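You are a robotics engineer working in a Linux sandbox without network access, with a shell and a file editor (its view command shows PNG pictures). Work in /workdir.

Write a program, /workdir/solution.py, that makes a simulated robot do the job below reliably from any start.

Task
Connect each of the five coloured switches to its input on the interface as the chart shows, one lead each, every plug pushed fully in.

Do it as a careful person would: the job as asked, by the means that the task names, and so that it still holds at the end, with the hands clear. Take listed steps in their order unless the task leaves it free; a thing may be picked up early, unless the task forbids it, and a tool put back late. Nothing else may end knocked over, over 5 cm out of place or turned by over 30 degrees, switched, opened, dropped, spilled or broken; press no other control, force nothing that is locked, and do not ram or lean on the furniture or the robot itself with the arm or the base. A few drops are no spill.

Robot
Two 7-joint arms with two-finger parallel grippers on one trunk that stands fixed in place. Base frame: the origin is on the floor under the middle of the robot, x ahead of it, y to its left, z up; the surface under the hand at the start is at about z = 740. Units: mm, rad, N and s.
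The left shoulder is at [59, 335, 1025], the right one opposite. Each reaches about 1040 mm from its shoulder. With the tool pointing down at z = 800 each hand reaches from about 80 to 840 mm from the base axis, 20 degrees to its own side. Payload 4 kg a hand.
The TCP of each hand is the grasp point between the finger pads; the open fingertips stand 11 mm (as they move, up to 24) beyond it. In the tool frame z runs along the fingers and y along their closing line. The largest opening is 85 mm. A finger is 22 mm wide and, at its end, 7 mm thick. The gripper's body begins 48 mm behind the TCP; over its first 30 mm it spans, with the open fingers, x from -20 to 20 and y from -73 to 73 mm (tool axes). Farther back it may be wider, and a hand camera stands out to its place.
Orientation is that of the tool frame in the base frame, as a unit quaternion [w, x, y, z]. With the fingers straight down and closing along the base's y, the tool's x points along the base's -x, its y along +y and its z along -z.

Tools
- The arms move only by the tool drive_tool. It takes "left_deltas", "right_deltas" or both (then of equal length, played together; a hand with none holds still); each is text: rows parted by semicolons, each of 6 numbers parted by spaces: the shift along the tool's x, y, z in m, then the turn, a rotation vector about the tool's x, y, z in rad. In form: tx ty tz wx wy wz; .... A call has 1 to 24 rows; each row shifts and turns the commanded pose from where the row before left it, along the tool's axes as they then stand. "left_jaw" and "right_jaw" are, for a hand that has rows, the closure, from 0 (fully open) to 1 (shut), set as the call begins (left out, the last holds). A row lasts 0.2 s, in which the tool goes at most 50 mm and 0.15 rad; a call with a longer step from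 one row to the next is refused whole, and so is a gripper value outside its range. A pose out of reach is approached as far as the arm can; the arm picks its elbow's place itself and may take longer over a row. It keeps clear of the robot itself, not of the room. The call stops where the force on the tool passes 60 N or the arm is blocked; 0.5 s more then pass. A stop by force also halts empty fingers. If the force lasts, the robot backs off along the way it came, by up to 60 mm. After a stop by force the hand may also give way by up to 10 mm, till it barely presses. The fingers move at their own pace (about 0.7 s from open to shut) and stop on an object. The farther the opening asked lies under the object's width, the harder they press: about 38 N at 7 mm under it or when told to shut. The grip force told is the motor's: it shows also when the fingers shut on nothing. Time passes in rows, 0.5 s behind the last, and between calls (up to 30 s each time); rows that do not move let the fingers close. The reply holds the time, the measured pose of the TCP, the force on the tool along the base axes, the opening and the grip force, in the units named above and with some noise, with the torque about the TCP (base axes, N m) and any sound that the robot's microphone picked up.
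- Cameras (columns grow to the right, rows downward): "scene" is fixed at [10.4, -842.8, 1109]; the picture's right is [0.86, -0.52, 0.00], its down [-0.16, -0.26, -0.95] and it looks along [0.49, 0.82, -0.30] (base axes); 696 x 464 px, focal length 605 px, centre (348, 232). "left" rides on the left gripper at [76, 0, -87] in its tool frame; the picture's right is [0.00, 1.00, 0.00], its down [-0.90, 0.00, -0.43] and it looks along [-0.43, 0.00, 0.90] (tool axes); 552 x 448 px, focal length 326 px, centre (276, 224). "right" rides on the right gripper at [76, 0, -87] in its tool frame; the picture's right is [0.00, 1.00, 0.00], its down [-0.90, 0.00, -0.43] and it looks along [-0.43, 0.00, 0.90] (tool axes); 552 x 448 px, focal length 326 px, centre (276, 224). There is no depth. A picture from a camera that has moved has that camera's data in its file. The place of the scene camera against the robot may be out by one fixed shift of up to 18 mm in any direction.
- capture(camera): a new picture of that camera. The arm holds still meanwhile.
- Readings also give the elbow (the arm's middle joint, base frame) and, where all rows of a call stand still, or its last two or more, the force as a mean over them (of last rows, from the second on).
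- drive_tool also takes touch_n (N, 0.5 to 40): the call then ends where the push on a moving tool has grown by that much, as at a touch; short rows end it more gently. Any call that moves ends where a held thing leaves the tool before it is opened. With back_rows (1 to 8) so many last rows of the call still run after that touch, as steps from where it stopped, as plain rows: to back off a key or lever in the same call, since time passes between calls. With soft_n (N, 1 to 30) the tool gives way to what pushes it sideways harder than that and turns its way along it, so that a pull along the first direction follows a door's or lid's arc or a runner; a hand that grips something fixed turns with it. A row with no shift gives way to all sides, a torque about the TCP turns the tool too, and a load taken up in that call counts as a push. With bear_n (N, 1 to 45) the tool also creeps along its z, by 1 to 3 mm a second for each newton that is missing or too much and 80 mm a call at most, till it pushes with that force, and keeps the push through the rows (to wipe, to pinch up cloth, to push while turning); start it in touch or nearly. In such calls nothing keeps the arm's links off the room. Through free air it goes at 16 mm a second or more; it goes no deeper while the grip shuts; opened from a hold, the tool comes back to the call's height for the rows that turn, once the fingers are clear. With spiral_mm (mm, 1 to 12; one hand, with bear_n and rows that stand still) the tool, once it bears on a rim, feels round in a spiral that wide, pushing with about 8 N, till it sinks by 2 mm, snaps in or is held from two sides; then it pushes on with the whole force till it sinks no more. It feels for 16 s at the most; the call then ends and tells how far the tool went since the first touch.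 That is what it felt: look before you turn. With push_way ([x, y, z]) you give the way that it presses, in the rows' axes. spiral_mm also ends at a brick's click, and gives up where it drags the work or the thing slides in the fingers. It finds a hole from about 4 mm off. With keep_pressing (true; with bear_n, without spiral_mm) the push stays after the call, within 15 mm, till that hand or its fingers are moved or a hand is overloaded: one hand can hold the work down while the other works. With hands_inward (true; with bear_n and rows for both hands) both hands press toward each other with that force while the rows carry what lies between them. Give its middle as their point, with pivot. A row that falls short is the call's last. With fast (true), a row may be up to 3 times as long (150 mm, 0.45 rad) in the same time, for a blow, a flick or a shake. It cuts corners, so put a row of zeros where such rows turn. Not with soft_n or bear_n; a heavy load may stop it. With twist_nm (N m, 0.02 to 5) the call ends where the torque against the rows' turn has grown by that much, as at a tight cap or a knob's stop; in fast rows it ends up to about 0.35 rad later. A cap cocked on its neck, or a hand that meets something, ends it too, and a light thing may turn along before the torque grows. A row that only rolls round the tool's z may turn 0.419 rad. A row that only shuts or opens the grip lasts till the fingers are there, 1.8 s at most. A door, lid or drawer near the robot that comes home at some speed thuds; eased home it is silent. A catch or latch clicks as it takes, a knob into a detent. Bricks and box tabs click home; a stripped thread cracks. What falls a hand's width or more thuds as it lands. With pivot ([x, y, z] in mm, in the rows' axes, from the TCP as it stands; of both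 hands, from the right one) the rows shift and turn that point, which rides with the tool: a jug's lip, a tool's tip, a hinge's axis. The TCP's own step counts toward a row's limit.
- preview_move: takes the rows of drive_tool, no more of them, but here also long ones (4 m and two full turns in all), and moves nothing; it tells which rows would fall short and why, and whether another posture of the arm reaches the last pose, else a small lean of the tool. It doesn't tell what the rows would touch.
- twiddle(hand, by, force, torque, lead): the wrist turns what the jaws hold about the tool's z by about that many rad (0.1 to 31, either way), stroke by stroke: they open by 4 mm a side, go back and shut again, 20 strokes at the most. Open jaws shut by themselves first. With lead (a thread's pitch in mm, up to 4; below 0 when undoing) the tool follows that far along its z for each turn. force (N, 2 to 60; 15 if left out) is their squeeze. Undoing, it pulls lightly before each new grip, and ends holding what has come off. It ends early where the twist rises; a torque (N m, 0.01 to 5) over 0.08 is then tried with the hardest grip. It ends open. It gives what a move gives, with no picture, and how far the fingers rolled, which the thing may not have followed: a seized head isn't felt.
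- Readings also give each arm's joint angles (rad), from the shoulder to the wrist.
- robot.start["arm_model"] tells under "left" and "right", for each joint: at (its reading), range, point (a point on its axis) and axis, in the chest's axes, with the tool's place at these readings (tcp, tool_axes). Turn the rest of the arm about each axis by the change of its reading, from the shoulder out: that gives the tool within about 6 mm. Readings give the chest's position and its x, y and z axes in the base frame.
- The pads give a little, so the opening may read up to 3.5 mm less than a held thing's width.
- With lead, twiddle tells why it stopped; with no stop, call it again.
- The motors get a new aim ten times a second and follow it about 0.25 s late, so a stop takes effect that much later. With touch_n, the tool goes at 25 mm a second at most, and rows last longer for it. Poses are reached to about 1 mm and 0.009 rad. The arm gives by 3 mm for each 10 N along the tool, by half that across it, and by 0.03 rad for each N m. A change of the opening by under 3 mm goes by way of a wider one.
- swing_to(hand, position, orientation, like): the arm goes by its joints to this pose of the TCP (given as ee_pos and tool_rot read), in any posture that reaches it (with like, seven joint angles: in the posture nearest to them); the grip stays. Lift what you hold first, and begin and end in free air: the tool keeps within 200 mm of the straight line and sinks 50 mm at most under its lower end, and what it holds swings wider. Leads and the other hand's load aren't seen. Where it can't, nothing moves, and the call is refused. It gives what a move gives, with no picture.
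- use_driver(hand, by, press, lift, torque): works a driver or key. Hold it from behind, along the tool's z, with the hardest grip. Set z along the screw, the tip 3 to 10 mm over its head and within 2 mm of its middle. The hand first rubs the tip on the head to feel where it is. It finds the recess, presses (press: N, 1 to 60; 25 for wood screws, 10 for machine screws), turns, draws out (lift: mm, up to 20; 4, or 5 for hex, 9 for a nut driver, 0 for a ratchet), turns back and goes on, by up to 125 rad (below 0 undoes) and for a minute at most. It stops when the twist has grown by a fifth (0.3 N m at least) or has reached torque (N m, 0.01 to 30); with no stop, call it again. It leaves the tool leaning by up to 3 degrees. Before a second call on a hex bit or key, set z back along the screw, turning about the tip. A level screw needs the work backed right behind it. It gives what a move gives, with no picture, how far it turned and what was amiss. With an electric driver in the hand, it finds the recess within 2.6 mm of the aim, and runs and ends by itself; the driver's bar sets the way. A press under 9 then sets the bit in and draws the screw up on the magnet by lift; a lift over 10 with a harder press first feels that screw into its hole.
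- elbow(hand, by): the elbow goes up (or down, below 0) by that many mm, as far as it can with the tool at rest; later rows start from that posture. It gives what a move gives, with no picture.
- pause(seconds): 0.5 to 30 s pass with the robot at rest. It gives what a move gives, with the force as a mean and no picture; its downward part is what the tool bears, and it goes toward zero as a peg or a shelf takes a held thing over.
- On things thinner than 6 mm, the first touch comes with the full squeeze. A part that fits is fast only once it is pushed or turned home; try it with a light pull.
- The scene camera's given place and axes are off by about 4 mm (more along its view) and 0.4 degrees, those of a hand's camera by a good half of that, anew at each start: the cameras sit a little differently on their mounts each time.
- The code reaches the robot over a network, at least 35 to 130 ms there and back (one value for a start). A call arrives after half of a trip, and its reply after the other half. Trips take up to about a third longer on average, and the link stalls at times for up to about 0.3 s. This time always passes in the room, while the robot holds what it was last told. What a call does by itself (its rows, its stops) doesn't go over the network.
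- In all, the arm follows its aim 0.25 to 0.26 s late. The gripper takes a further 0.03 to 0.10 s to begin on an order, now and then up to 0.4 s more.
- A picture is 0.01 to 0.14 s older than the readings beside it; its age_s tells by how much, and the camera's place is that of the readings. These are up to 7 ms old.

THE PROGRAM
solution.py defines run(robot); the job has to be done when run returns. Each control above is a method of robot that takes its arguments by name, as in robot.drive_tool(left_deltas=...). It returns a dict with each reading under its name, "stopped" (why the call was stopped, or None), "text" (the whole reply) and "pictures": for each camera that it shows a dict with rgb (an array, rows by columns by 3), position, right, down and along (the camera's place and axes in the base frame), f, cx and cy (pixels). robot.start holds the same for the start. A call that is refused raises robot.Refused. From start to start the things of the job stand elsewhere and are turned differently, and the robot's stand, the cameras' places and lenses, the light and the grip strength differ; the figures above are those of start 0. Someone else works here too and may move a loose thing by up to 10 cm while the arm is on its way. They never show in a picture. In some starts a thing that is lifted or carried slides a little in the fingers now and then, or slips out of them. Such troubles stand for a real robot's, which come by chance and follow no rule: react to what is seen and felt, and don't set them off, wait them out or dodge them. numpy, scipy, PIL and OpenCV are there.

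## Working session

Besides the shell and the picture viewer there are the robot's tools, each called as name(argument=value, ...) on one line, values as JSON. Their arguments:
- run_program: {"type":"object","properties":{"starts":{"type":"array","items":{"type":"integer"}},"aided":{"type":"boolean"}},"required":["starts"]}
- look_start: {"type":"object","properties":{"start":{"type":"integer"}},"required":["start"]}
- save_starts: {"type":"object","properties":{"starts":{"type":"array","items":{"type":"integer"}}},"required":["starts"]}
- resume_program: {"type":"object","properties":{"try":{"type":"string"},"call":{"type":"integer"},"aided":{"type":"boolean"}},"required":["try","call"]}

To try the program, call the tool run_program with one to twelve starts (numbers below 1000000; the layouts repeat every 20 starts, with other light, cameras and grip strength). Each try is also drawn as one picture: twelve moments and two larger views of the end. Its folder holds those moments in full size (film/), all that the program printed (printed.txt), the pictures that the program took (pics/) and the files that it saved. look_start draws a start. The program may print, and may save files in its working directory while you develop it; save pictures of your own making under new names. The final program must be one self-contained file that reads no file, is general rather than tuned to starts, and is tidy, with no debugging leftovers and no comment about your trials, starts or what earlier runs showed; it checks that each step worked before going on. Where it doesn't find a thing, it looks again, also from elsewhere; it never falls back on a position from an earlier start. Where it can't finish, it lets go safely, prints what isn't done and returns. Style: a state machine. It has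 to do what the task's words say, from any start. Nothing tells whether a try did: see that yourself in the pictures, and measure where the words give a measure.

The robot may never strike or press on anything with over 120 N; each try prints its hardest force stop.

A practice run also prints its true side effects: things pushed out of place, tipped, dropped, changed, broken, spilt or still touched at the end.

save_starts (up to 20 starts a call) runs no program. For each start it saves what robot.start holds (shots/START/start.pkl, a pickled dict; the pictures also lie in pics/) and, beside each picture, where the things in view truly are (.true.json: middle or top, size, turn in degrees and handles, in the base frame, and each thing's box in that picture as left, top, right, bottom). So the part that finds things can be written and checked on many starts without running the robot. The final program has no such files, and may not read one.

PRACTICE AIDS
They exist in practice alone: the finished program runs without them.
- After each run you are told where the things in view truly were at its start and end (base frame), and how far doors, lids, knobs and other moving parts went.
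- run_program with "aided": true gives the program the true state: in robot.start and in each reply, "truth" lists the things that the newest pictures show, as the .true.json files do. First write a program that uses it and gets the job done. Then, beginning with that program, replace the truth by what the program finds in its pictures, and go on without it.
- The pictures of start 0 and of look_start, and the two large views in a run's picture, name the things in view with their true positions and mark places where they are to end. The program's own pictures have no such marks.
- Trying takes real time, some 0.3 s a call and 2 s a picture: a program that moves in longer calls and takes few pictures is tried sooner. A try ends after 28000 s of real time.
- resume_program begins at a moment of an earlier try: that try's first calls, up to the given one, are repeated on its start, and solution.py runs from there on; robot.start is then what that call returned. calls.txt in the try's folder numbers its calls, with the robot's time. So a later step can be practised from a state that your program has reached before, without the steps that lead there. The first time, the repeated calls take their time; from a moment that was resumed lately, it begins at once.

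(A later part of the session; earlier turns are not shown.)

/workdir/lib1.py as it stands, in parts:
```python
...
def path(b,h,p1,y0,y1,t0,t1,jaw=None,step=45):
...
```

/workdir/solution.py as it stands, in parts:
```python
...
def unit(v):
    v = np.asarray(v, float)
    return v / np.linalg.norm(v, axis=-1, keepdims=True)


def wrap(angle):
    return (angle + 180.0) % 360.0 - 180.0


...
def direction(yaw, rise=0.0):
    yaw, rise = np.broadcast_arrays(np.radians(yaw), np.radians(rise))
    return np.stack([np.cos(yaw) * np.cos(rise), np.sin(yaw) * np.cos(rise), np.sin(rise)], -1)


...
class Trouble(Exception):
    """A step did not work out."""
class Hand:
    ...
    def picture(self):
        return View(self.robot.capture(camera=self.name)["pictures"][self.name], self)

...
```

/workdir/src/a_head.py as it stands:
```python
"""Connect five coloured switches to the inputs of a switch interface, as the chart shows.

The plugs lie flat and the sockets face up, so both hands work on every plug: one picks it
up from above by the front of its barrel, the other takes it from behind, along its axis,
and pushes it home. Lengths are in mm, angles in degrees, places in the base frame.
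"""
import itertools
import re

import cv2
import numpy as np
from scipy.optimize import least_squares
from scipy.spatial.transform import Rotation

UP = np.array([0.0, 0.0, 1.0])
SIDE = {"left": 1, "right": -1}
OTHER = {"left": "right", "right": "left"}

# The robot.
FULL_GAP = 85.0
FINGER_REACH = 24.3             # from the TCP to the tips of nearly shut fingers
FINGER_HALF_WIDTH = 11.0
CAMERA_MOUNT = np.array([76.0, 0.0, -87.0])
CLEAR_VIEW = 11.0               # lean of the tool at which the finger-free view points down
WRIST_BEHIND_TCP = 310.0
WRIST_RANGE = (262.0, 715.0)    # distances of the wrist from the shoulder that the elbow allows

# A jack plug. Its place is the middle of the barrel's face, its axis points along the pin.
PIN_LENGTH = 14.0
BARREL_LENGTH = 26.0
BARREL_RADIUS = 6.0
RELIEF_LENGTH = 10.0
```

```bash
cd /workdir; cat > src/c_view.py <<'E'


# ---------------------------------------------------------------- pictures

class View:
    """A picture of a hand camera, with the camera's pose corrected by its mount error."""

    FINGERS_FROM_ROW = 250

    def __init__(self, picture, hand):
        self.hand = hand
        self.rgb = np.asarray(picture["rgb"], np.float32)
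        self.grey = self.rgb.mean(2)
        self.focal, self.centre = picture["f"], np.array([picture["cx"], picture["cy"]]) - 0.5
        self.told_eye = np.array(picture["position"], float)
        axes = np.column_stack([picture[k] for k in ("right", "down", "along")])
        self.told_axes = Rotation.from_matrix(axes).as_matrix()

    def camera(self, error=None):
        error = self.hand.mount_error if error is None else error
        return (self.told_eye + self.told_axes @ error[:3],
                self.told_axes @ Rotation.from_rotvec(np.radians(error[3:])).as_matrix())

    @property
    def eye(self):
        return self.camera()[0]

    def project(self, points, error=None):
        eye, axes = self.camera(error)
        local = (points - eye) @ axes
        return self.centre + self.focal * local[..., :2] / np.maximum(local[..., 2:], 1e-3)

    def ray(self, pixel):
        return unit(self.camera()[1] @ [*(np.asarray(pixel) - self.centre), self.focal])

    def shows(self, points, margin=3):
        u, v = np.moveaxis(self.project(points), -1, 0)
        return ((u > margin) & (u < self.grey.shape[1] - margin)
                & (v > margin) & (v < self.FINGERS_FROM_ROW))

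    def sample(self, points, image=None):
        """Grey values (or those of another image of this view) where these points appear."""
        image = self.grey if image is None else image
        pixels = self.project(points).astype(np.float32).reshape(-1, 2)
        count = len(pixels)
        pixels = np.pad(pixels, ((0, -count % 1024), (0, 0))).reshape(-1, 1024, 2)
        values = cv2.remap(image, pixels, None, cv2.INTER_LINEAR, borderMode=cv2.BORDER_REPLICATE)
        return values.reshape(-1, *image.shape[2:])[:count].reshape(points.shape[:-1] + image.shape[2:])

    def level_grid(self, z, step=1.0):
        """A grid of points at height z that covers the free part of the picture."""
        right, low = self.grey.shape[1], self.FINGERS_FROM_ROW
        rays = np.array([self.ray(p) for p in ((0, 0), (right, 0), (0, low), (right, low))])
        corners = self.eye + rays * ((z - self.eye[2]) / np.minimum(rays[:, 2], -0.5))[:, None]
        xs, ys = (np.arange(corners[:, k].min(), corners[:, k].max(), step) for k in (0, 1))
        return np.stack([*np.meshgrid(xs, ys, indexing="ij"), np.full((len(xs), len(ys)), z)], -1)


def disc(radius, inner=-1.0):
    """A filter kernel that averages over a disc or a ring."""
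    span = np.arange(-int(radius), int(radius) + 1)
    reach = np.hypot(*np.meshgrid(span, span))
    mask = ((reach <= radius) & (reach > inner)).astype(np.float32)
    return mask / mask.sum()


def spread(radius, inner=-1.0):
    return (disc(radius, inner) > 0).astype(np.uint8)


def peaks(score, least, radius):
    """Grid indices of the local maxima above a level, the highest first."""
    found = np.argwhere((score >= cv2.dilate(score, spread(radius))) & (score > least))
    return [tuple(index) for index in found[np.argsort(-score[tuple(found.T)])]]


def colour_name(rgb):
    """The name of a colour, given relative to white."""
    hue, saturation, _ = cv2.cvtColor(np.float32([[rgb]]), cv2.COLOR_RGB2HSV)[0, 0]
    if saturation < 0.25:
        return "white"
    return min(HUES, key=lambda name: abs(wrap(hue - HUES[name])))


def white_of(view):
    """The colour of white things in this view."""
    pixels = view.rgb[:view.FINGERS_FROM_ROW].reshape(-1, 3)
    least = pixels.min(1)
    return np.median(pixels[least >= np.percentile(least, 85)], 0)


def even_row(points, spacing, tolerance):
    """The five evenly spaced places in a line that most of the points agree with."""
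    best, best_score = None, 0.0
    for a, b in itertools.combinations(points, 2):
        if spacing[0] < np.linalg.norm(b - a) / 4 < spacing[1]:
            row = np.linspace(a, b, 5)
            misses = np.linalg.norm(row[:, None] - np.array(points), axis=2).min(1)
            score = np.maximum(1 - (misses / tolerance) ** 2, 0).sum()
            if (misses < tolerance).sum() >= 4 and score > best_score:
                best, best_score = row, score
    return best
E
cat > src/d_sockets.py <<'E'


# ---------------------------------------------------------------- sockets and chart

def find_rings(view):
    """Middles of the coloured rings round the switches' sockets."""
    grid = view.level_grid(BANK_TOP)
    value = view.rgb.max(2)
    flat = np.log(view.sample(grid, value) + 8)
    around = cv2.filter2D(flat, -1, disc(RING_RADIUS + 8, RING_RADIUS + 3))
    score = cv2.filter2D(flat, -1, disc(RING_RADIUS - 2, 4)) - around
    score[~view.shows(grid, 18) | (around > np.log(0.6 * white_of(view).max()))] = 0
    spokes = direction(np.arange(0, 360, 7.5))
    radii = np.arange(RING_RADIUS - 5, RING_RADIUS + 5, 0.25)
    found = []
    for index in peaks(score, 0.25, 12)[:12]:
        points = grid[index] + spokes[:, None] * radii[:, None]
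        profile = view.sample(points, value)
        drop = profile[:, :-6] - profile[:, 6:]
        weight = np.maximum(drop - 0.5 * drop.max(1, keepdims=True), 1e-6)
        rim = spokes[:, :2] * ((weight * radii[3:-3]).sum(1) / weight.sum(1))[:, None]
        fit = least_squares(lambda c: np.linalg.norm(rim - c[:2], axis=1) - c[2],
                            [0, 0, RING_RADIUS], loss="cauchy", f_scale=0.3)
        if (np.mean(np.abs(fit.fun) < 0.7) > 0.65 and abs(fit.x[2] - RING_RADIUS) < 2
                and view.shows(points).mean() > 0.9):
            found.append(grid[index] + [*fit.x[:2], 0])
    return found


def ring_colour(view, ring):
    points = ring + 0.6 * RING_RADIUS * direction(np.arange(0, 360, 15))
    return colour_name(np.median(view.sample(points, view.rgb), 0) / white_of(view))


def find_dots(view):
    """Middles of small dark holes in a clean, bright surface at the interface's height."""
    grid = view.level_grid(INTERFACE_TOP, 0.5)
    flat = view.sample(grid)
    around = cv2.erode(flat, spread(13, 9))
    score = 1 - cv2.filter2D(flat, -1, disc(3)) / (around + 1)
    score[~view.shows(grid, 10) | (around < 0.5 * white_of(view).mean())] = 0
    found = []
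    for i, j in peaks(score, 0.12, 8)[:20]:
        patch = np.s_[max(i - 8, 0):i + 9, max(j - 8, 0):j + 9]
        weight = np.maximum(around[i, j] - flat[patch], 0)[..., None]
        found.append((grid[patch] * weight).sum((0, 1)) / weight.sum())
    return found


def survey_sockets(views):
    """Both rows of sockets, found together with the mount errors of the hand cameras.

    Returns the switches' sockets by colour and the interface's by number.
    """
    rings = [(view, p) for view in views for p in find_rings(view)]
    bank = even_row([p for _, p in rings], (60, 120), 7)
    if bank is None:
        raise Trouble("the switches' sockets were not found")
    dots = [(view, p) for view in views for p in find_dots(view)
            if np.linalg.norm(bank - p, axis=1).min() > 30]
    inputs = even_row([p for _, p in dots], (28, 55), 6)
    if inputs is None:
        raise Trouble("the interface's sockets were not found")
    rough = np.vstack([bank, inputs])
    seen = [(view, np.linalg.norm(rough - p, axis=1).argmin(), view.project(p))
            for view, p in rings + dots if np.linalg.norm(rough - p, axis=1).min() < 10]
    hands = list({view.hand.name: view.hand for view in views}.values())

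    def rows(x):
        return np.vstack([np.linspace(r[[0, 1, 4]], r[[2, 3, 4]], 5) for r in x[:10].reshape(2, 5)])

    def misfit(x):
        places, errors = rows(x), x[10:].reshape(-1, 6)
        return np.concatenate([(view.project(places[k], errors[hands.index(view.hand)]) - pixel) / 0.3
                               for view, k, pixel in seen] + [(errors / MOUNT_SPREAD).ravel()])

    x = np.concatenate([(*row[0, :2], *row[4]) for row in (bank, inputs)] + [np.zeros(6 * len(hands))])
    x = least_squares(misfit, x, loss="soft_l1").x
    fit = least_squares(misfit, x, loss="cauchy", f_scale=2.0)
    if np.median(np.abs(fit.fun)) > 2:
        raise Trouble("the views of the sockets do not agree")
    for hand, error in zip(hands, fit.x[10:].reshape(-1, 6)):
        hand.mount_error = error
    bank, inputs = rows(fit.x).reshape(2, 5, 3)

    votes = [[ring_colour(view, bank[k]) for view, at, _ in seen if at == k] or [None] for k in range(5)]
    colours = [max(names, key=names.count) for names in votes]
    if set(colours) != set(COLOURS):
        raise Trouble("the switches' colours were not made out")

    # The inputs count from the left, read with the label's dark title strip at the top.
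    strip = np.linspace(inputs[0], inputs[4], 40)
    top = 20 * unit(np.cross(UP, inputs[4] - inputs[0]))
    if sum(np.median(v.sample(strip + top)) - np.median(v.sample(strip - top))
           for v in views if v.shows(strip + top).all() and v.shows(strip - top).all()) > 0:
        inputs = inputs[::-1]
    return dict(zip(colours, bank)), dict(enumerate(inputs, 1))


def read_chart(view):
    """The input for each colour: the chart's rows, each with a disc, count from the top."""
    white = white_of(view)
    paper = (view.rgb / white).min(2).astype(np.float32)
    ink = paper < 0.85 * cv2.morphologyEx(paper, cv2.MORPH_CLOSE, spread(30))
    ink = cv2.morphologyEx(ink.astype(np.uint8), cv2.MORPH_CLOSE, spread(1))
    discs = []
    for outline in cv2.findContours(ink, cv2.RETR_LIST, cv2.CHAIN_APPROX_NONE)[0]:
        area = cv2.contourArea(outline)
        if 200 < area < 3000:
            (u, v), (short, long), _ = cv2.fitEllipse(outline)
            is_round = area > 0.95 * cv2.contourArea(cv2.convexHull(outline)) and long < 1.8 * short
            if (is_round and abs(area / (np.pi * short * long / 4) - 1) < 0.04
                    and all(np.hypot(u - d[0], v - d[1]) > short / 2 for d in discs)):
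                middle = cv2.getRectSubPix(view.rgb, (7, 7), (u, v)).mean((0, 1))
                discs.append((u, v, colour_name(middle / white)))
    for five in itertools.combinations(discs[:14], 5):
        five = sorted(five, key=lambda d: -view.ray(d[:2])[2])
        steps = np.diff([d[:2] for d in five], axis=0)
        mean = steps.mean(0)
        if ({d[2] for d in five} == set(COLOURS) and abs(mean[1]) > abs(mean[0])
                and np.abs(steps - mean).max() < 0.3 * np.linalg.norm(mean)):
            return {d[2]: number for number, d in enumerate(five, 1)}
    return None
E
cat >> src/a_head.py <<'E'

# The desk. The heights are rough; they are measured before anything depends on them.
TABLE_TOP = 740.0
BANK_TOP = 767.0
INTERFACE_TOP = 775.0
RING_RADIUS = 13.0
HUES = {"red": 0, "yellow": 48, "green": 125, "blue": 218}
COLOURS = (*HUES, "white")
E
sed -i 's/^CLEAR_VIEW = /MOUNT_SPREAD = np.array([2.5, 2.5, 2.5, 0.3, 0.3, 0.3])\nCLEAR_VIEW = /' src/a_head.py
cat > build.sh <<'E'
#!/bin/bash
# build.sh [tail]: lib.py = all parts; solution.py = all parts (+ tail)
cd /workdir; cat $(ls src/[a-y]_*.py | grep -v view0) > lib.py; cat lib.py ${1:+src/$1} > solution.py
E
chmod +x build.sh; ./build.sh
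cat > tmp/t1.py <<'E'
import sys,glob,pickle,time; sys.path.insert(0,'/workdir')
from lib import *
import lib
np.set_printoptions(precision=2,suppress=True,linewidth=170)
class H:
    def __init__(s,n): s.name=n; s.mount_error=np.zeros(6)
def load(f):
    d=pickle.load(open(f,'rb')); hs={n:H(n) for n in SIDE}
    return d,hs,{k:View(v[1],hs[v[0]]) for k,v in d.items() if k not in('truth','c')}
if __name__=='__main__':
  ls=lib.least_squares
  def spy(*a,**k):
      r=ls(*a,**k); spy.last=r; return r
  lib.least_squares=spy
  for f in sorted(glob.glob('runs/00[78]*/survey.pkl')):
    d,hs,V=load(f); t=time.time()
    print(f,'over',len(find_rings(V['over'])),'chart',read_chart(V['chart']) if 'chart' in V else None)
    vs=[V[k] for k in V if k[0]=='c' and k!='chart']
    try: sw,inp=survey_sockets(vs)
    except Trouble as e: print(e); continue
    r=spy.last.fun; c=np.array([*d['c'],0])
    print('   n',[(len(find_rings(v)),len(find_dots(v))) for v in vs],'rms px',round(0.3*np.sqrt(np.mean(r**2)),2),'red',sw['red']-c,'white',sw['white']-c,'1',inp[1]-c,'5',inp[5]-c)
    print('   ',hs['left'].mount_error,hs['right'].mount_error,'t',round(time.time()-t,1))
E
python3 tmp/t1.py
```

```text
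runs/007_start1/survey.pkl over 5 chart None
   n [(5, 7), (1, 6), (5, 7), (5, 7), (2, 6), (5, 7)] rms px 0.18 red [ 47.87 170.66 763.49] white [  48.67 -170.43  763.49] 1 [-46.23  80.17 773.84] 5 [-45.87 -80.34 773.84]
    [-1.36 -1.39 -1.93  0.07 -0.1  -0.27] [-1.21  0.11  2.   -0.07 -0.09 -0.13] t 6.4
runs/007_start17/survey.pkl over 5 chart {'green': 1, 'blue': 2, 'white': 3, 'yellow': 4, 'red': 5}
   n [(5, 7), (2, 6), (5, 7), (5, 8), (2, 5), (5, 7)] rms px 0.27 red [ 47.78 171.64 764.54] white [  48.75 -171.09  764.54] 1 [-46.7   80.6  775.19] 5 [-46.25 -80.5  775.19]
    [-0.2  -0.38 -0.54  0.08  0.14 -0.39] [ 3.82  0.23 -4.24 -0.03 -0.01  0.12] t 6.2
runs/008_start13/survey.pkl over 5 chart None
   n [(4, 8), (3, 6), (5, 7), (5, 9), (3, 6), (5, 8)] rms px 0.27 red [ 47.92 169.77 764.53] white [  48.79 -169.65  764.53] 1 [-45.72  79.75 774.81] 5 [-45.29 -80.   774.81]
    [-0.09  0.32  0.57 -0.03  0.08 -0.  ] [-0.16  1.73 -2.63 -0.03  0.21 -0.23] t 5.4
runs/008_start19/survey.pkl over 5 chart {'green': 1, 'blue': 2, 'white': 3, 'yellow': 4, 'red': 5}
   n [(4, 8), (3, 6), (5, 8), (5, 8), (2, 6), (5, 7)] rms px 0.14 red [ 47.52 169.16 764.01] white [  47.37 -170.01  764.01] 1 [-46.24  79.56 774.46] 5 [-46.36 -80.05 774.46]
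    [-0.2   1.74  0.24  0.32  0.11 -0.03] [ 0.64  0.71 -1.31  0.18 -0.18  0.16] t 4.7
runs/008_start2/survey.pkl over 5 chart {'green': 1, 'blue': 2, 'white': 3, 'yellow': 4, 'red': 5}
   n [(4, 8), (2, 6), (5, 7), (5, 8), (2, 7), (5, 7)] rms px 0.47 red [ 48.55 170.55 764.91] white [  48.12 -170.2   764.91] 1 [-45.92  80.52 774.86] 5 [-46.07 -80.07 774.86]
    [ 1.74 -1.23  0.95  0.15  0.09  0.01] [-2.12  1.02 -6.97  0.32 -0.05 -0.03] t 5.2
runs/008_start24/survey.pkl over 5 chart {'green': 1, 'blue': 2, 'white': 3, 'yellow': 4, 'red': 5}
   n [(5, 9), (3, 5), (5, 7), (5, 8), (3, 6), (5, 9)] rms px 0.31 red [ 46.58 169.68 764.78] white [  48.73 -168.88  764.78] 1 [-46.55  79.44 775.18] 5 [-45.42 -79.72 775.18]
    [ 1.72 -0.39  0.29 -0.05 -0.   -0.26] [-3.32  2.52 -0.44  0.54  0.2  -0.1 ] t 5.4
runs/008_start38/survey.pkl over 5 chart {'green': 1, 'blue': 2, 'white': 3, 'yellow': 4, 'red': 5}
   n [(5, 9), (4, 5), (5, 8), (5, 9), (2, 7), (5, 7)] rms px 0.21 red [ 47.69 171.26 764.2 ] white [  48.32 -171.66  764.2 ] 1 [-46.95  80.36 774.73] 5 [-46.67 -80.99 774.73]
    [-2.99  0.46 -0.77 -0.04 -0.16 -0.11] [ 0.31  3.15 -0.1   0.03 -0.06  0.11] t 5.4
runs/008_start5/survey.pkl over 5 chart None
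   n [(5, 9), (2, 5), (5, 5), (5, 8), (4, 7), (5, 6)] rms px 0.13 red [ 48.26 169.11 764.05] white [  48.11 -169.83  764.05] 1 [-45.51  79.41 774.49] 5 [-45.63 -79.86 774.49]
    [-0.66 -0.27  2.47 -0.17  0.    0.07] [-0.3  -0.18 -1.69  0.06 -0.02 -0.02] t 5.1
runs/008_start8/survey.pkl over 5 chart {'green': 1, 'blue': 2, 'white': 3, 'yellow': 4, 'red': 5}
   n [(5, 8), (2, 6), (5, 7), (5, 9), (2, 7), (5, 7)] rms px 0.22 red [ 48.67 169.6  763.9 ] white [  48.15 -169.62  763.9 ] 1 [-45.25  79.89 774.07] 5 [-45.42 -79.7  774.07]
    [ 0.17  0.01 -0.78  0.23  0.33  0.1 ] [ 4.15 -0.27 -0.15  0.23 -0.06 -0.09] t 6.1
runs/008_start9/survey.pkl over 5 chart None
   n [(5, 8), (3, 6), (5, 7), (5, 8), (3, 7), (5, 7)] rms px 0.22 red [ 46.75 168.53 764.67] white [  47.56 -169.2   764.67] 1 [-46.36  78.98 775.16] 5 [-46.   -79.86 775.16]
    [-1.21 -0.46 -0.51 -0.05  0.14  0.05] [ 1.4  -0.71 -2.38  0.13  0.15 -0.04] t 5.1
```

```bash
cd /workdir; ls; ls src tmp runs; cat build.sh; wc -l src/*
```

```text
__pycache__
build.sh
kin.py
lib.py
lib0.py
lib1.py
pics
runs
shots
solution.py
src
start0
tmp
runs:
002_start0
003_start0
004_start0
005_start0
006_start0
007_start1
007_start17
008_start13
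008_start19
008_start2
008_start24
008_start38
008_start5
008_start8
008_start9

src:
a_head.py
b_motion.py
c_view.py
c_view0.py
d_sockets.py
z_collect.py

tmp:
geo.py
k1.py
m0.png
m1.png
m2.png
m3.png
m4.png
mm.py
mont.py
mont2.py
ms.png
t1.py
v.png
#!/bin/bash
# build.sh [tail]: lib.py = all parts; solution.py = all parts (+ tail)
cd /workdir; cat $(ls src/[a-y]_*.py | grep -v view0) > lib.py; cat lib.py ${1:+src/$1} > solution.py
   41 src/a_head.py
  155 src/b_motion.py
  102 src/c_view.py
    4 src/c_view0.py
  123 src/d_sockets.py
   31 src/z_collect.py
  456 total
```

```bash
cd /workdir; cat src/a_head.py src/b_motion.py
```

```text
"""Connect five coloured switches to the inputs of a switch interface, as the chart shows.

The plugs lie flat and the sockets face up, so both hands work on every plug: one picks it
up from above by the front of its barrel, the other takes it from behind, along its axis,
and pushes it home. Lengths are in mm, angles in degrees, places in the base frame.
"""
import itertools
import re

import cv2
import numpy as np
from scipy.optimize import least_squares
from scipy.spatial.transform import Rotation

UP = np.array([0.0, 0.0, 1.0])
SIDE = {"left": 1, "right": -1}
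OTHER = {"left": "right", "right": "left"}

# The robot.
FULL_GAP = 85.0
FINGER_REACH = 24.3             # from the TCP to the tips of nearly shut fingers
FINGER_HALF_WIDTH = 11.0
CAMERA_MOUNT = np.array([76.0, 0.0, -87.0])
MOUNT_SPREAD = np.array([2.5, 2.5, 2.5, 0.3, 0.3, 0.3])
CLEAR_VIEW = 11.0               # lean of the tool at which the finger-free view points down
WRIST_BEHIND_TCP = 310.0
WRIST_RANGE = (262.0, 715.0)    # distances of the wrist from the shoulder that the elbow allows

# A jack plug. Its place is the middle of the barrel's face, its axis points along the pin.
PIN_LENGTH = 14.0
BARREL_LENGTH = 26.0
BARREL_RADIUS = 6.0
RELIEF_LENGTH = 10.0

# The desk. The heights are rough; they are measured before anything depends on them.
TABLE_TOP = 740.0
BANK_TOP = 767.0
INTERFACE_TOP = 775.0
RING_RADIUS = 13.0
HUES = {"red": 0, "yellow": 48, "green": 125, "blue": 218}
COLOURS = (*HUES, "white")


# ---------------------------------------------------------------- geometry

def unit(v):
    v = np.asarray(v, float)
    return v / np.linalg.norm(v, axis=-1, keepdims=True)


def wrap(angle):
    return (angle + 180.0) % 360.0 - 180.0


def heading(v):
    return np.degrees(np.arctan2(v[1], v[0]))


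def direction(yaw, rise=0.0):
    yaw, rise = np.broadcast_arrays(np.radians(yaw), np.radians(rise))
    return np.stack([np.cos(yaw) * np.cos(rise), np.sin(yaw) * np.cos(rise), np.sin(rise)], -1)


def turn(axis, angle):
    return Rotation.from_rotvec(np.radians(angle) * np.asarray(axis, float)).as_matrix()


def angle_between(a, b):
    return np.degrees(Rotation.from_matrix(a.T @ b).magnitude())


def tool(yaw, lean=0.0):
    """Fingers down, the camera toward `yaw`, the wrist leaning that way by `lean`."""
    return turn(UP, yaw) @ np.diag([1.0, -1.0, -1.0]) @ turn([0, 1, 0], -lean)


def tilt_and_yaw(rot):
    """Split an orientation into a tilt (rotation vector) after an upright tool's yaw."""
    axis = np.cross(-UP, rot[:, 2])
    sine = np.linalg.norm(axis)
    tilt = axis * np.arctan2(sine, -rot[2, 2]) / max(sine, 1e-9)
    return tilt, heading(Rotation.from_rotvec(-tilt).as_matrix() @ rot[:, 0])


# ---------------------------------------------------------------- the arms

class Trouble(Exception):
    """A step did not work out."""


class Hand:
    """One arm with its gripper and camera."""

    def __init__(self, robot, name, readings):
        self.robot, self.name, self.readings = robot, name, readings
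        self.side = SIDE[name]
        chest = np.array(robot.start["chest axes"]).T
        shoulder = robot.start["arm_model"][name]["point"][1]
        self.shoulder = chest @ shoulder + robot.start["chest position"]
        self.mount_error = np.zeros(6)
        self.aim = self.pose        # where the hand is meant to be
        self.sent = self.pose       # estimate of the commanded pose, which the rows start from

    def read(self, what):
        return self.readings[f"{self.name}_{what}"]

    @property
    def pose(self):
        w, x, y, z = self.read("tool_rot")
        return np.array(self.read("ee_pos")), Rotation.from_quat([x, y, z, w]).as_matrix()

    @property
    def gap(self):
        return self.read("finger_gap")

    @property
    def holds_plug(self):
        return self.read("grasp_force") > 10 and abs(self.gap - 2 * BARREL_RADIUS) < 3.5

    def slack(self, pos, rot):
        """How far the wrist stays from the limits of its reach in this pose."""
        span = np.linalg.norm(pos - WRIST_BEHIND_TCP * rot[:, 2] - self.shoulder)
        return min(span - WRIST_RANGE[0], WRIST_RANGE[1] - span)

    def drive(self, poses, gap=None, **options):
        """Go through these poses, one a row. Returns the last reply."""
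        for first in range(0, len(poses), 24):
            rows, (pos, rot) = [], self.sent
            for to_pos, to_rot in poses[first:first + 24]:
                spin = Rotation.from_matrix(rot.T @ to_rot).as_rotvec()
                rows.append(" ".join(f"{v:.6f}" for v in (*rot.T @ (to_pos - pos) / 1000, *spin)))
                pos, rot = to_pos, to_rot
            call = {f"{self.name}_deltas": "; ".join(rows), **options}
            if gap is not None:
                call[f"{self.name}_jaw"] = 1 - gap / FULL_GAP
            reply = self.robot.drive_tool(**call)
            self.readings.update(reply)
            self.aim = pos, rot
            if reply["stopped"] or "bear_n" in options or not self.is_at(pos, rot, 8, 3):
                self.aim = self.sent = self.pose
                break
            now_pos, now_rot = self.pose
            half = Rotation.from_matrix(rot.T @ now_rot).as_rotvec() / 2
            self.sent = (pos + now_pos) / 2, rot @ Rotation.from_rotvec(half).as_matrix()
        return reply

    def is_at(self, pos, rot, shift, angle):
        now_pos, now_rot = self.pose
        return np.linalg.norm(now_pos - pos) < shift and angle_between(now_rot, rot) < angle

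    def wrist_roll(self):
        """The camera's yaw from the arm's own heading, counted on past half a turn."""
        pos, rot = self.aim
        roll = tilt_and_yaw(rot)[1] - heading(pos - self.shoulder)
        joint = -self.side * np.degrees(self.read("joint angles")[6])
        return joint + wrap(roll - joint)

    def line(self, pos, rot, step):
        """Poses on the straight way there, turning the way round that the wrist allows."""
        from_pos, from_rot = self.aim
        (from_tilt, from_yaw), (tilt, yaw) = tilt_and_yaw(from_rot), tilt_and_yaw(rot)
        spin = wrap(yaw - from_yaw)
        swing = wrap(heading(pos - self.shoulder) - heading(from_pos - self.shoulder))
        roll = self.wrist_roll() + spin - swing
        if abs(roll) > (195 if abs(spin) > 45 else 225):
            spin -= 360 * np.sign(roll)
        sweep = np.hypot(np.radians(spin), 1.2 * np.linalg.norm(tilt - from_tilt))
        count = int(max(np.linalg.norm(pos - from_pos) / step, sweep / 0.125)) + 1
        return [(from_pos + f * (pos - from_pos),
                 Rotation.from_rotvec(from_tilt + f * (tilt - from_tilt)).as_matrix()
                 @ tool(from_yaw + f * spin)) for f in np.arange(1, count + 1) / count]

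    def move(self, pos, rot=None, step=42.0, rest=0, **options):
        """Go straight to a pose, and rest there for some rows."""
        pos = np.asarray(pos, float)
        rot = self.aim[1] if rot is None else rot
        reply = self.drive(self.line(pos, rot, step) + [(pos, rot)] * rest, **options)
        if not self.is_at(pos, rot, 8, 3) and not (reply["stopped"] and "touch_n" in options):
            raise Trouble(f"the {self.name} hand did not get to {np.round(pos)}")
        return reply

    def shift(self, offset, **options):
        return self.move(self.aim[0] + offset, **options)

    def grip(self, gap):
        return self.drive([self.aim], gap=gap)

    def picture(self):
        return View(self.robot.capture(camera=self.name)["pictures"][self.name], self)

    def look(self, target, distance, yaw, lean=0.0, **options):
        """A picture of a place from above, or from a camera leaning toward `yaw`."""
        rot = tool(yaw, lean - CLEAR_VIEW)
        eye = target + distance * direction(yaw, 90 - lean)
        self.move(eye - rot @ CAMERA_MOUNT, rot, rest=1, **options)
        return self.picture()
```

```bash
cd /workdir; cat src/c_view.py src/d_sockets.py; cat tmp/t1.py; cat src/z_collect.py
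```

```text
# ---------------------------------------------------------------- pictures

class View:
    """A picture of a hand camera, with the camera's pose corrected by its mount error."""

    FINGERS_FROM_ROW = 250

    def __init__(self, picture, hand):
        self.hand = hand
        self.rgb = np.asarray(picture["rgb"], np.float32)
        self.grey = self.rgb.mean(2)
        self.focal, self.centre = picture["f"], np.array([picture["cx"], picture["cy"]]) - 0.5
        self.told_eye = np.array(picture["position"], float)
        axes = np.column_stack([picture[k] for k in ("right", "down", "along")])
        self.told_axes = Rotation.from_matrix(axes).as_matrix()

    def camera(self, error=None):
        error = self.hand.mount_error if error is None else error
        return (self.told_eye + self.told_axes @ error[:3],
                self.told_axes @ Rotation.from_rotvec(np.radians(error[3:])).as_matrix())

    @property
    def eye(self):
        return self.camera()[0]

    def project(self, points, error=None):
        eye, axes = self.camera(error)
        local = (points - eye) @ axes
        return self.centre + self.focal * local[..., :2] / np.maximum(local[..., 2:], 1e-3)

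    def ray(self, pixel):
        return unit(self.camera()[1] @ [*(np.asarray(pixel) - self.centre), self.focal])

    def shows(self, points, margin=3):
        u, v = np.moveaxis(self.project(points), -1, 0)
        return ((u > margin) & (u < self.grey.shape[1] - margin)
                & (v > margin) & (v < self.FINGERS_FROM_ROW))

    def sample(self, points, image=None):
        """Grey values (or those of another image of this view) where these points appear."""
        image = self.grey if image is None else image
        pixels = self.project(points).astype(np.float32).reshape(-1, 2)
        count = len(pixels)
        pixels = np.pad(pixels, ((0, -count % 1024), (0, 0))).reshape(-1, 1024, 2)
        values = cv2.remap(image, pixels, None, cv2.INTER_LINEAR, borderMode=cv2.BORDER_REPLICATE)
        return values.reshape(-1, *image.shape[2:])[:count].reshape(points.shape[:-1] + image.shape[2:])

    def level_grid(self, z, step=1.0):
        """A grid of points at height z that covers the free part of the picture."""
        right, low = self.grey.shape[1], self.FINGERS_FROM_ROW
        rays = np.array([self.ray(p) for p in ((0, 0), (right, 0), (0, low), (right, low))])
        corners = self.eye + rays * ((z - self.eye[2]) / np.minimum(rays[:, 2], -0.5))[:, None]
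        xs, ys = (np.arange(corners[:, k].min(), corners[:, k].max(), step) for k in (0, 1))
        return np.stack([*np.meshgrid(xs, ys, indexing="ij"), np.full((len(xs), len(ys)), z)], -1)


def disc(radius, inner=-1.0):
    """A filter kernel that averages over a disc or a ring."""
    span = np.arange(-int(radius), int(radius) + 1)
    reach = np.hypot(*np.meshgrid(span, span))
    mask = ((reach <= radius) & (reach > inner)).astype(np.float32)
    return mask / mask.sum()


def spread(radius, inner=-1.0):
    return (disc(radius, inner) > 0).astype(np.uint8)


def peaks(score, least, radius):
    """Grid indices of the local maxima above a level, the highest first."""
    found = np.argwhere((score >= cv2.dilate(score, spread(radius))) & (score > least))
    return [tuple(index) for index in found[np.argsort(-score[tuple(found.T)])]]


def colour_name(rgb):
    """The name of a colour, given relative to white."""
    hue, saturation, _ = cv2.cvtColor(np.float32([[rgb]]), cv2.COLOR_RGB2HSV)[0, 0]
    if saturation < 0.25:
        return "white"
    return min(HUES, key=lambda name: abs(wrap(hue - HUES[name])))


def white_of(view):
    """The colour of white things in this view."""
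    pixels = view.rgb[:view.FINGERS_FROM_ROW].reshape(-1, 3)
    least = pixels.min(1)
    return np.median(pixels[least >= np.percentile(least, 85)], 0)


def even_row(points, spacing, tolerance):
    """The five evenly spaced places in a line that most of the points agree with."""
    best, best_score = None, 0.0
    for a, b in itertools.combinations(points, 2):
        if spacing[0] < np.linalg.norm(b - a) / 4 < spacing[1]:
            row = np.linspace(a, b, 5)
            misses = np.linalg.norm(row[:, None] - np.array(points), axis=2).min(1)
            score = np.maximum(1 - (misses / tolerance) ** 2, 0).sum()
            if (misses < tolerance).sum() >= 4 and score > best_score:
                best, best_score = row, score
    return best


# ---------------------------------------------------------------- sockets and chart

def find_rings(view):
    """Middles of the coloured rings round the switches' sockets."""
    grid = view.level_grid(BANK_TOP)
    value = view.rgb.max(2)
    flat = np.log(view.sample(grid, value) + 8)
    around = cv2.filter2D(flat, -1, disc(RING_RADIUS + 8, RING_RADIUS + 3))
    score = cv2.filter2D(flat, -1, disc(RING_RADIUS - 2, 4)) - around
    score[~view.shows(grid, 18) | (around > np.log(0.6 * white_of(view).max()))] = 0
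    spokes = direction(np.arange(0, 360, 7.5))
    radii = np.arange(RING_RADIUS - 5, RING_RADIUS + 5, 0.25)
    found = []
    for index in peaks(score, 0.25, 12)[:12]:
        points = grid[index] + spokes[:, None] * radii[:, None]
        profile = view.sample(points, value)
        drop = profile[:, :-6] - profile[:, 6:]
        weight = np.maximum(drop - 0.5 * drop.max(1, keepdims=True), 1e-6)
        rim = spokes[:, :2] * ((weight * radii[3:-3]).sum(1) / weight.sum(1))[:, None]
        fit = least_squares(lambda c: np.linalg.norm(rim - c[:2], axis=1) - c[2],
                            [0, 0, RING_RADIUS], loss="cauchy", f_scale=0.3)
        if (np.mean(np.abs(fit.fun) < 0.7) > 0.65 and abs(fit.x[2] - RING_RADIUS) < 2
                and view.shows(points).mean() > 0.9):
            found.append(grid[index] + [*fit.x[:2], 0])
    return found


def ring_colour(view, ring):
    points = ring + 0.6 * RING_RADIUS * direction(np.arange(0, 360, 15))
    return colour_name(np.median(view.sample(points, view.rgb), 0) / white_of(view))


def find_dots(view):
    """Middles of small dark holes in a clean, bright surface at the interface's height."""
    grid = view.level_grid(INTERFACE_TOP, 0.5)
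    flat = view.sample(grid)
    around = cv2.erode(flat, spread(13, 9))
    score = 1 - cv2.filter2D(flat, -1, disc(3)) / (around + 1)
    score[~view.shows(grid, 10) | (around < 0.5 * white_of(view).mean())] = 0
    found = []
    for i, j in peaks(score, 0.12, 8)[:20]:
        patch = np.s_[max(i - 8, 0):i + 9, max(j - 8, 0):j + 9]
        weight = np.maximum(around[i, j] - flat[patch], 0)[..., None]
        found.append((grid[patch] * weight).sum((0, 1)) / weight.sum())
    return found


def survey_sockets(views):
    """Both rows of sockets, found together with the mount errors of the hand cameras.

    Returns the switches' sockets by colour and the interface's by number.
    """
    rings = [(view, p) for view in views for p in find_rings(view)]
    bank = even_row([p for _, p in rings], (60, 120), 7)
    if bank is None:
        raise Trouble("the switches' sockets were not found")
    dots = [(view, p) for view in views for p in find_dots(view)
            if np.linalg.norm(bank - p, axis=1).min() > 30]
    inputs = even_row([p for _, p in dots], (28, 55), 6)
    if inputs is None:
        raise Trouble("the interface's sockets were not found")
    rough = np.vstack([bank, inputs])
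    seen = [(view, np.linalg.norm(rough - p, axis=1).argmin(), view.project(p))
            for view, p in rings + dots if np.linalg.norm(rough - p, axis=1).min() < 10]
    hands = list({view.hand.name: view.hand for view in views}.values())

    def rows(x):
        return np.vstack([np.linspace(r[[0, 1, 4]], r[[2, 3, 4]], 5) for r in x[:10].reshape(2, 5)])

    def misfit(x):
        places, errors = rows(x), x[10:].reshape(-1, 6)
        return np.concatenate([(view.project(places[k], errors[hands.index(view.hand)]) - pixel) / 0.3
                               for view, k, pixel in seen] + [(errors / MOUNT_SPREAD).ravel()])

    x = np.concatenate([(*row[0, :2], *row[4]) for row in (bank, inputs)] + [np.zeros(6 * len(hands))])
    x = least_squares(misfit, x, loss="soft_l1").x
    fit = least_squares(misfit, x, loss="cauchy", f_scale=2.0)
    if np.median(np.abs(fit.fun)) > 2:
        raise Trouble("the views of the sockets do not agree")
    for hand, error in zip(hands, fit.x[10:].reshape(-1, 6)):
        hand.mount_error = error
    bank, inputs = rows(fit.x).reshape(2, 5, 3)

    votes = [[ring_colour(view, bank[k]) for view, at, _ in seen if at == k] or [None] for k in range(5)]
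    colours = [max(names, key=names.count) for names in votes]
    if set(colours) != set(COLOURS):
        raise Trouble("the switches' colours were not made out")

    # The inputs count from the left, read with the label's dark title strip at the top.
    strip = np.linspace(inputs[0], inputs[4], 40)
    top = 20 * unit(np.cross(UP, inputs[4] - inputs[0]))
    if sum(np.median(v.sample(strip + top)) - np.median(v.sample(strip - top))
           for v in views if v.shows(strip + top).all() and v.shows(strip - top).all()) > 0:
        inputs = inputs[::-1]
    return dict(zip(colours, bank)), dict(enumerate(inputs, 1))


def read_chart(view):
    """The input for each colour: the chart's rows, each with a disc, count from the top."""
    white = white_of(view)
    paper = (view.rgb / white).min(2).astype(np.float32)
    ink = paper < 0.85 * cv2.morphologyEx(paper, cv2.MORPH_CLOSE, spread(30))
    ink = cv2.morphologyEx(ink.astype(np.uint8), cv2.MORPH_CLOSE, spread(1))
    discs = []
    for outline in cv2.findContours(ink, cv2.RETR_LIST, cv2.CHAIN_APPROX_NONE)[0]:
        area = cv2.contourArea(outline)
        if 200 < area < 3000:
            (u, v), (short, long), _ = cv2.fitEllipse(outline)
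            is_round = area > 0.95 * cv2.contourArea(cv2.convexHull(outline)) and long < 1.8 * short
            if (is_round and abs(area / (np.pi * short * long / 4) - 1) < 0.04
                    and all(np.hypot(u - d[0], v - d[1]) > short / 2 for d in discs)):
                middle = cv2.getRectSubPix(view.rgb, (7, 7), (u, v)).mean((0, 1))
                discs.append((u, v, colour_name(middle / white)))
    for five in itertools.combinations(discs[:14], 5):
        five = sorted(five, key=lambda d: -view.ray(d[:2])[2])
        steps = np.diff([d[:2] for d in five], axis=0)
        mean = steps.mean(0)
        if ({d[2] for d in five} == set(COLOURS) and abs(mean[1]) > abs(mean[0])
                and np.abs(steps - mean).max() < 0.3 * np.linalg.norm(mean)):
            return {d[2]: number for number, d in enumerate(five, 1)}
    return None
import sys,glob,pickle,time; sys.path.insert(0,'/workdir')
from lib import *
import lib
np.set_printoptions(precision=2,suppress=True,linewidth=170)
class H:
    def __init__(s,n): s.name=n; s.mount_error=np.zeros(6)
def load(f):
    d=pickle.load(open(f,'rb')); hs={n:H(n) for n in SIDE}
    return d,hs,{k:View(v[1],hs[v[0]]) for k,v in d.items() if k not in('truth','c')}
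if __name__=='__main__':
  ls=lib.least_squares
  def spy(*a,**k):
      r=ls(*a,**k); spy.last=r; return r
  lib.least_squares=spy
  for f in sorted(glob.glob('runs/00[78]*/survey.pkl')):
    d,hs,V=load(f); t=time.time()
    print(f,'over',len(find_rings(V['over'])),'chart',read_chart(V['chart']) if 'chart' in V else None)
    vs=[V[k] for k in V if k[0]=='c' and k!='chart']
    try: sw,inp=survey_sockets(vs)
    except Trouble as e: print(e); continue
    r=spy.last.fun; c=np.array([*d['c'],0])
    print('   n',[(len(find_rings(v)),len(find_dots(v))) for v in vs],'rms px',round(0.3*np.sqrt(np.mean(r**2)),2),'red',sw['red']-c,'white',sw['white']-c,'1',inp[1]-c,'5',inp[5]-c)
    print('   ',hs['left'].mount_error,hs['right'].mount_error,'t',round(time.time()-t,1))


def run(robot):
    import pickle, time
    t0=time.time()
    readings=dict(robot.start)
    H={n:Hand(robot,n,readings) for n in SIDE}
    out={}
    def look(tag,h,*a,**k):
        try:
            v=H[h].look(*a,**k); out[tag]=(h,v.p)
        except Trouble as e: print('TROUBLE',tag,e)
        print(tag,h,readings['clock'],H[h].read('joint angles'),round(H[h].wrist_roll()),np.round(H[h].pose[0]-H[h].aim[0],1))
    sw=[t for t in robot.start['truth'] if 'switch' in t['name']][0]
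    yc=sw['centre'][1]-{'red':170,'yellow':85,'green':0,'blue':-85,'white':-170}[sw['name'].split()[0]]
    xc=sw['centre'][0]-132
    for h in H: H[h].move([430,SIDE[h]*380,1080],tool(180-SIDE[h]*-10))
    for h in ('right','left'):
        s=SIDE[h]
        if h=='right':
            look('over',h,np.array([480,0,760.]),420,180,18)
            look('chart',h,np.array([xc+310,yc,850.]),400,180,35)
        c=np.array([xc,yc,770.])
        look('c0'+h,h,c,270,180,22)
        look('c1'+h,h,c+[0,-s*0,0],290,-s*90,-15)
        look('c2'+h,h,c,260,0,-10)
        look('s0'+h,h,np.array([400,yc+s*230,740.]),400,s*90)
        look('s1'+h,h,np.array([400,yc+s*470,740.]),400,s*90)
    out['truth']=robot.start['truth']; out['c']=(xc,yc)
    pickle.dump(out,open('survey.pkl','wb'))
    print('real',time.time()-t0)
```

```bash
cd /workdir; ./build.sh; cat > tmp/t2.py <<'E'
import sys; sys.path.insert(0,'/workdir/tmp')
from t1 import *
from PIL import Image
ims=[]
for f in sorted(glob.glob('runs/00[78]*/survey.pkl')):
    d,hs,V=load(f)
    if 'chart' in V:
        ims.append(V['chart'].rgb.astype(np.uint8)); print(f,read_chart(V['chart']))
Image.fromarray(np.vstack([np.hstack(ims[i:i+3]) for i in (0,3,6)])).save('tmp/v.png')
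E
python tmp/t2.py; nproc
```

```text
runs/007_start1/survey.pkl None
runs/007_start17/survey.pkl {'green': 1, 'blue': 2, 'white': 3, 'yellow': 4, 'red': 5}
runs/008_start13/survey.pkl None
runs/008_start19/survey.pkl {'green': 1, 'blue': 2, 'white': 3, 'yellow': 4, 'red': 5}
runs/008_start2/survey.pkl {'green': 1, 'blue': 2, 'white': 3, 'yellow': 4, 'red': 5}
runs/008_start24/survey.pkl {'green': 1, 'blue': 2, 'white': 3, 'yellow': 4, 'red': 5}
runs/008_start38/survey.pkl {'green': 1, 'blue': 2, 'white': 3, 'yellow': 4, 'red': 5}
runs/008_start5/survey.pkl None
runs/008_start8/survey.pkl {'green': 1, 'blue': 2, 'white': 3, 'yellow': 4, 'red': 5}
2
```

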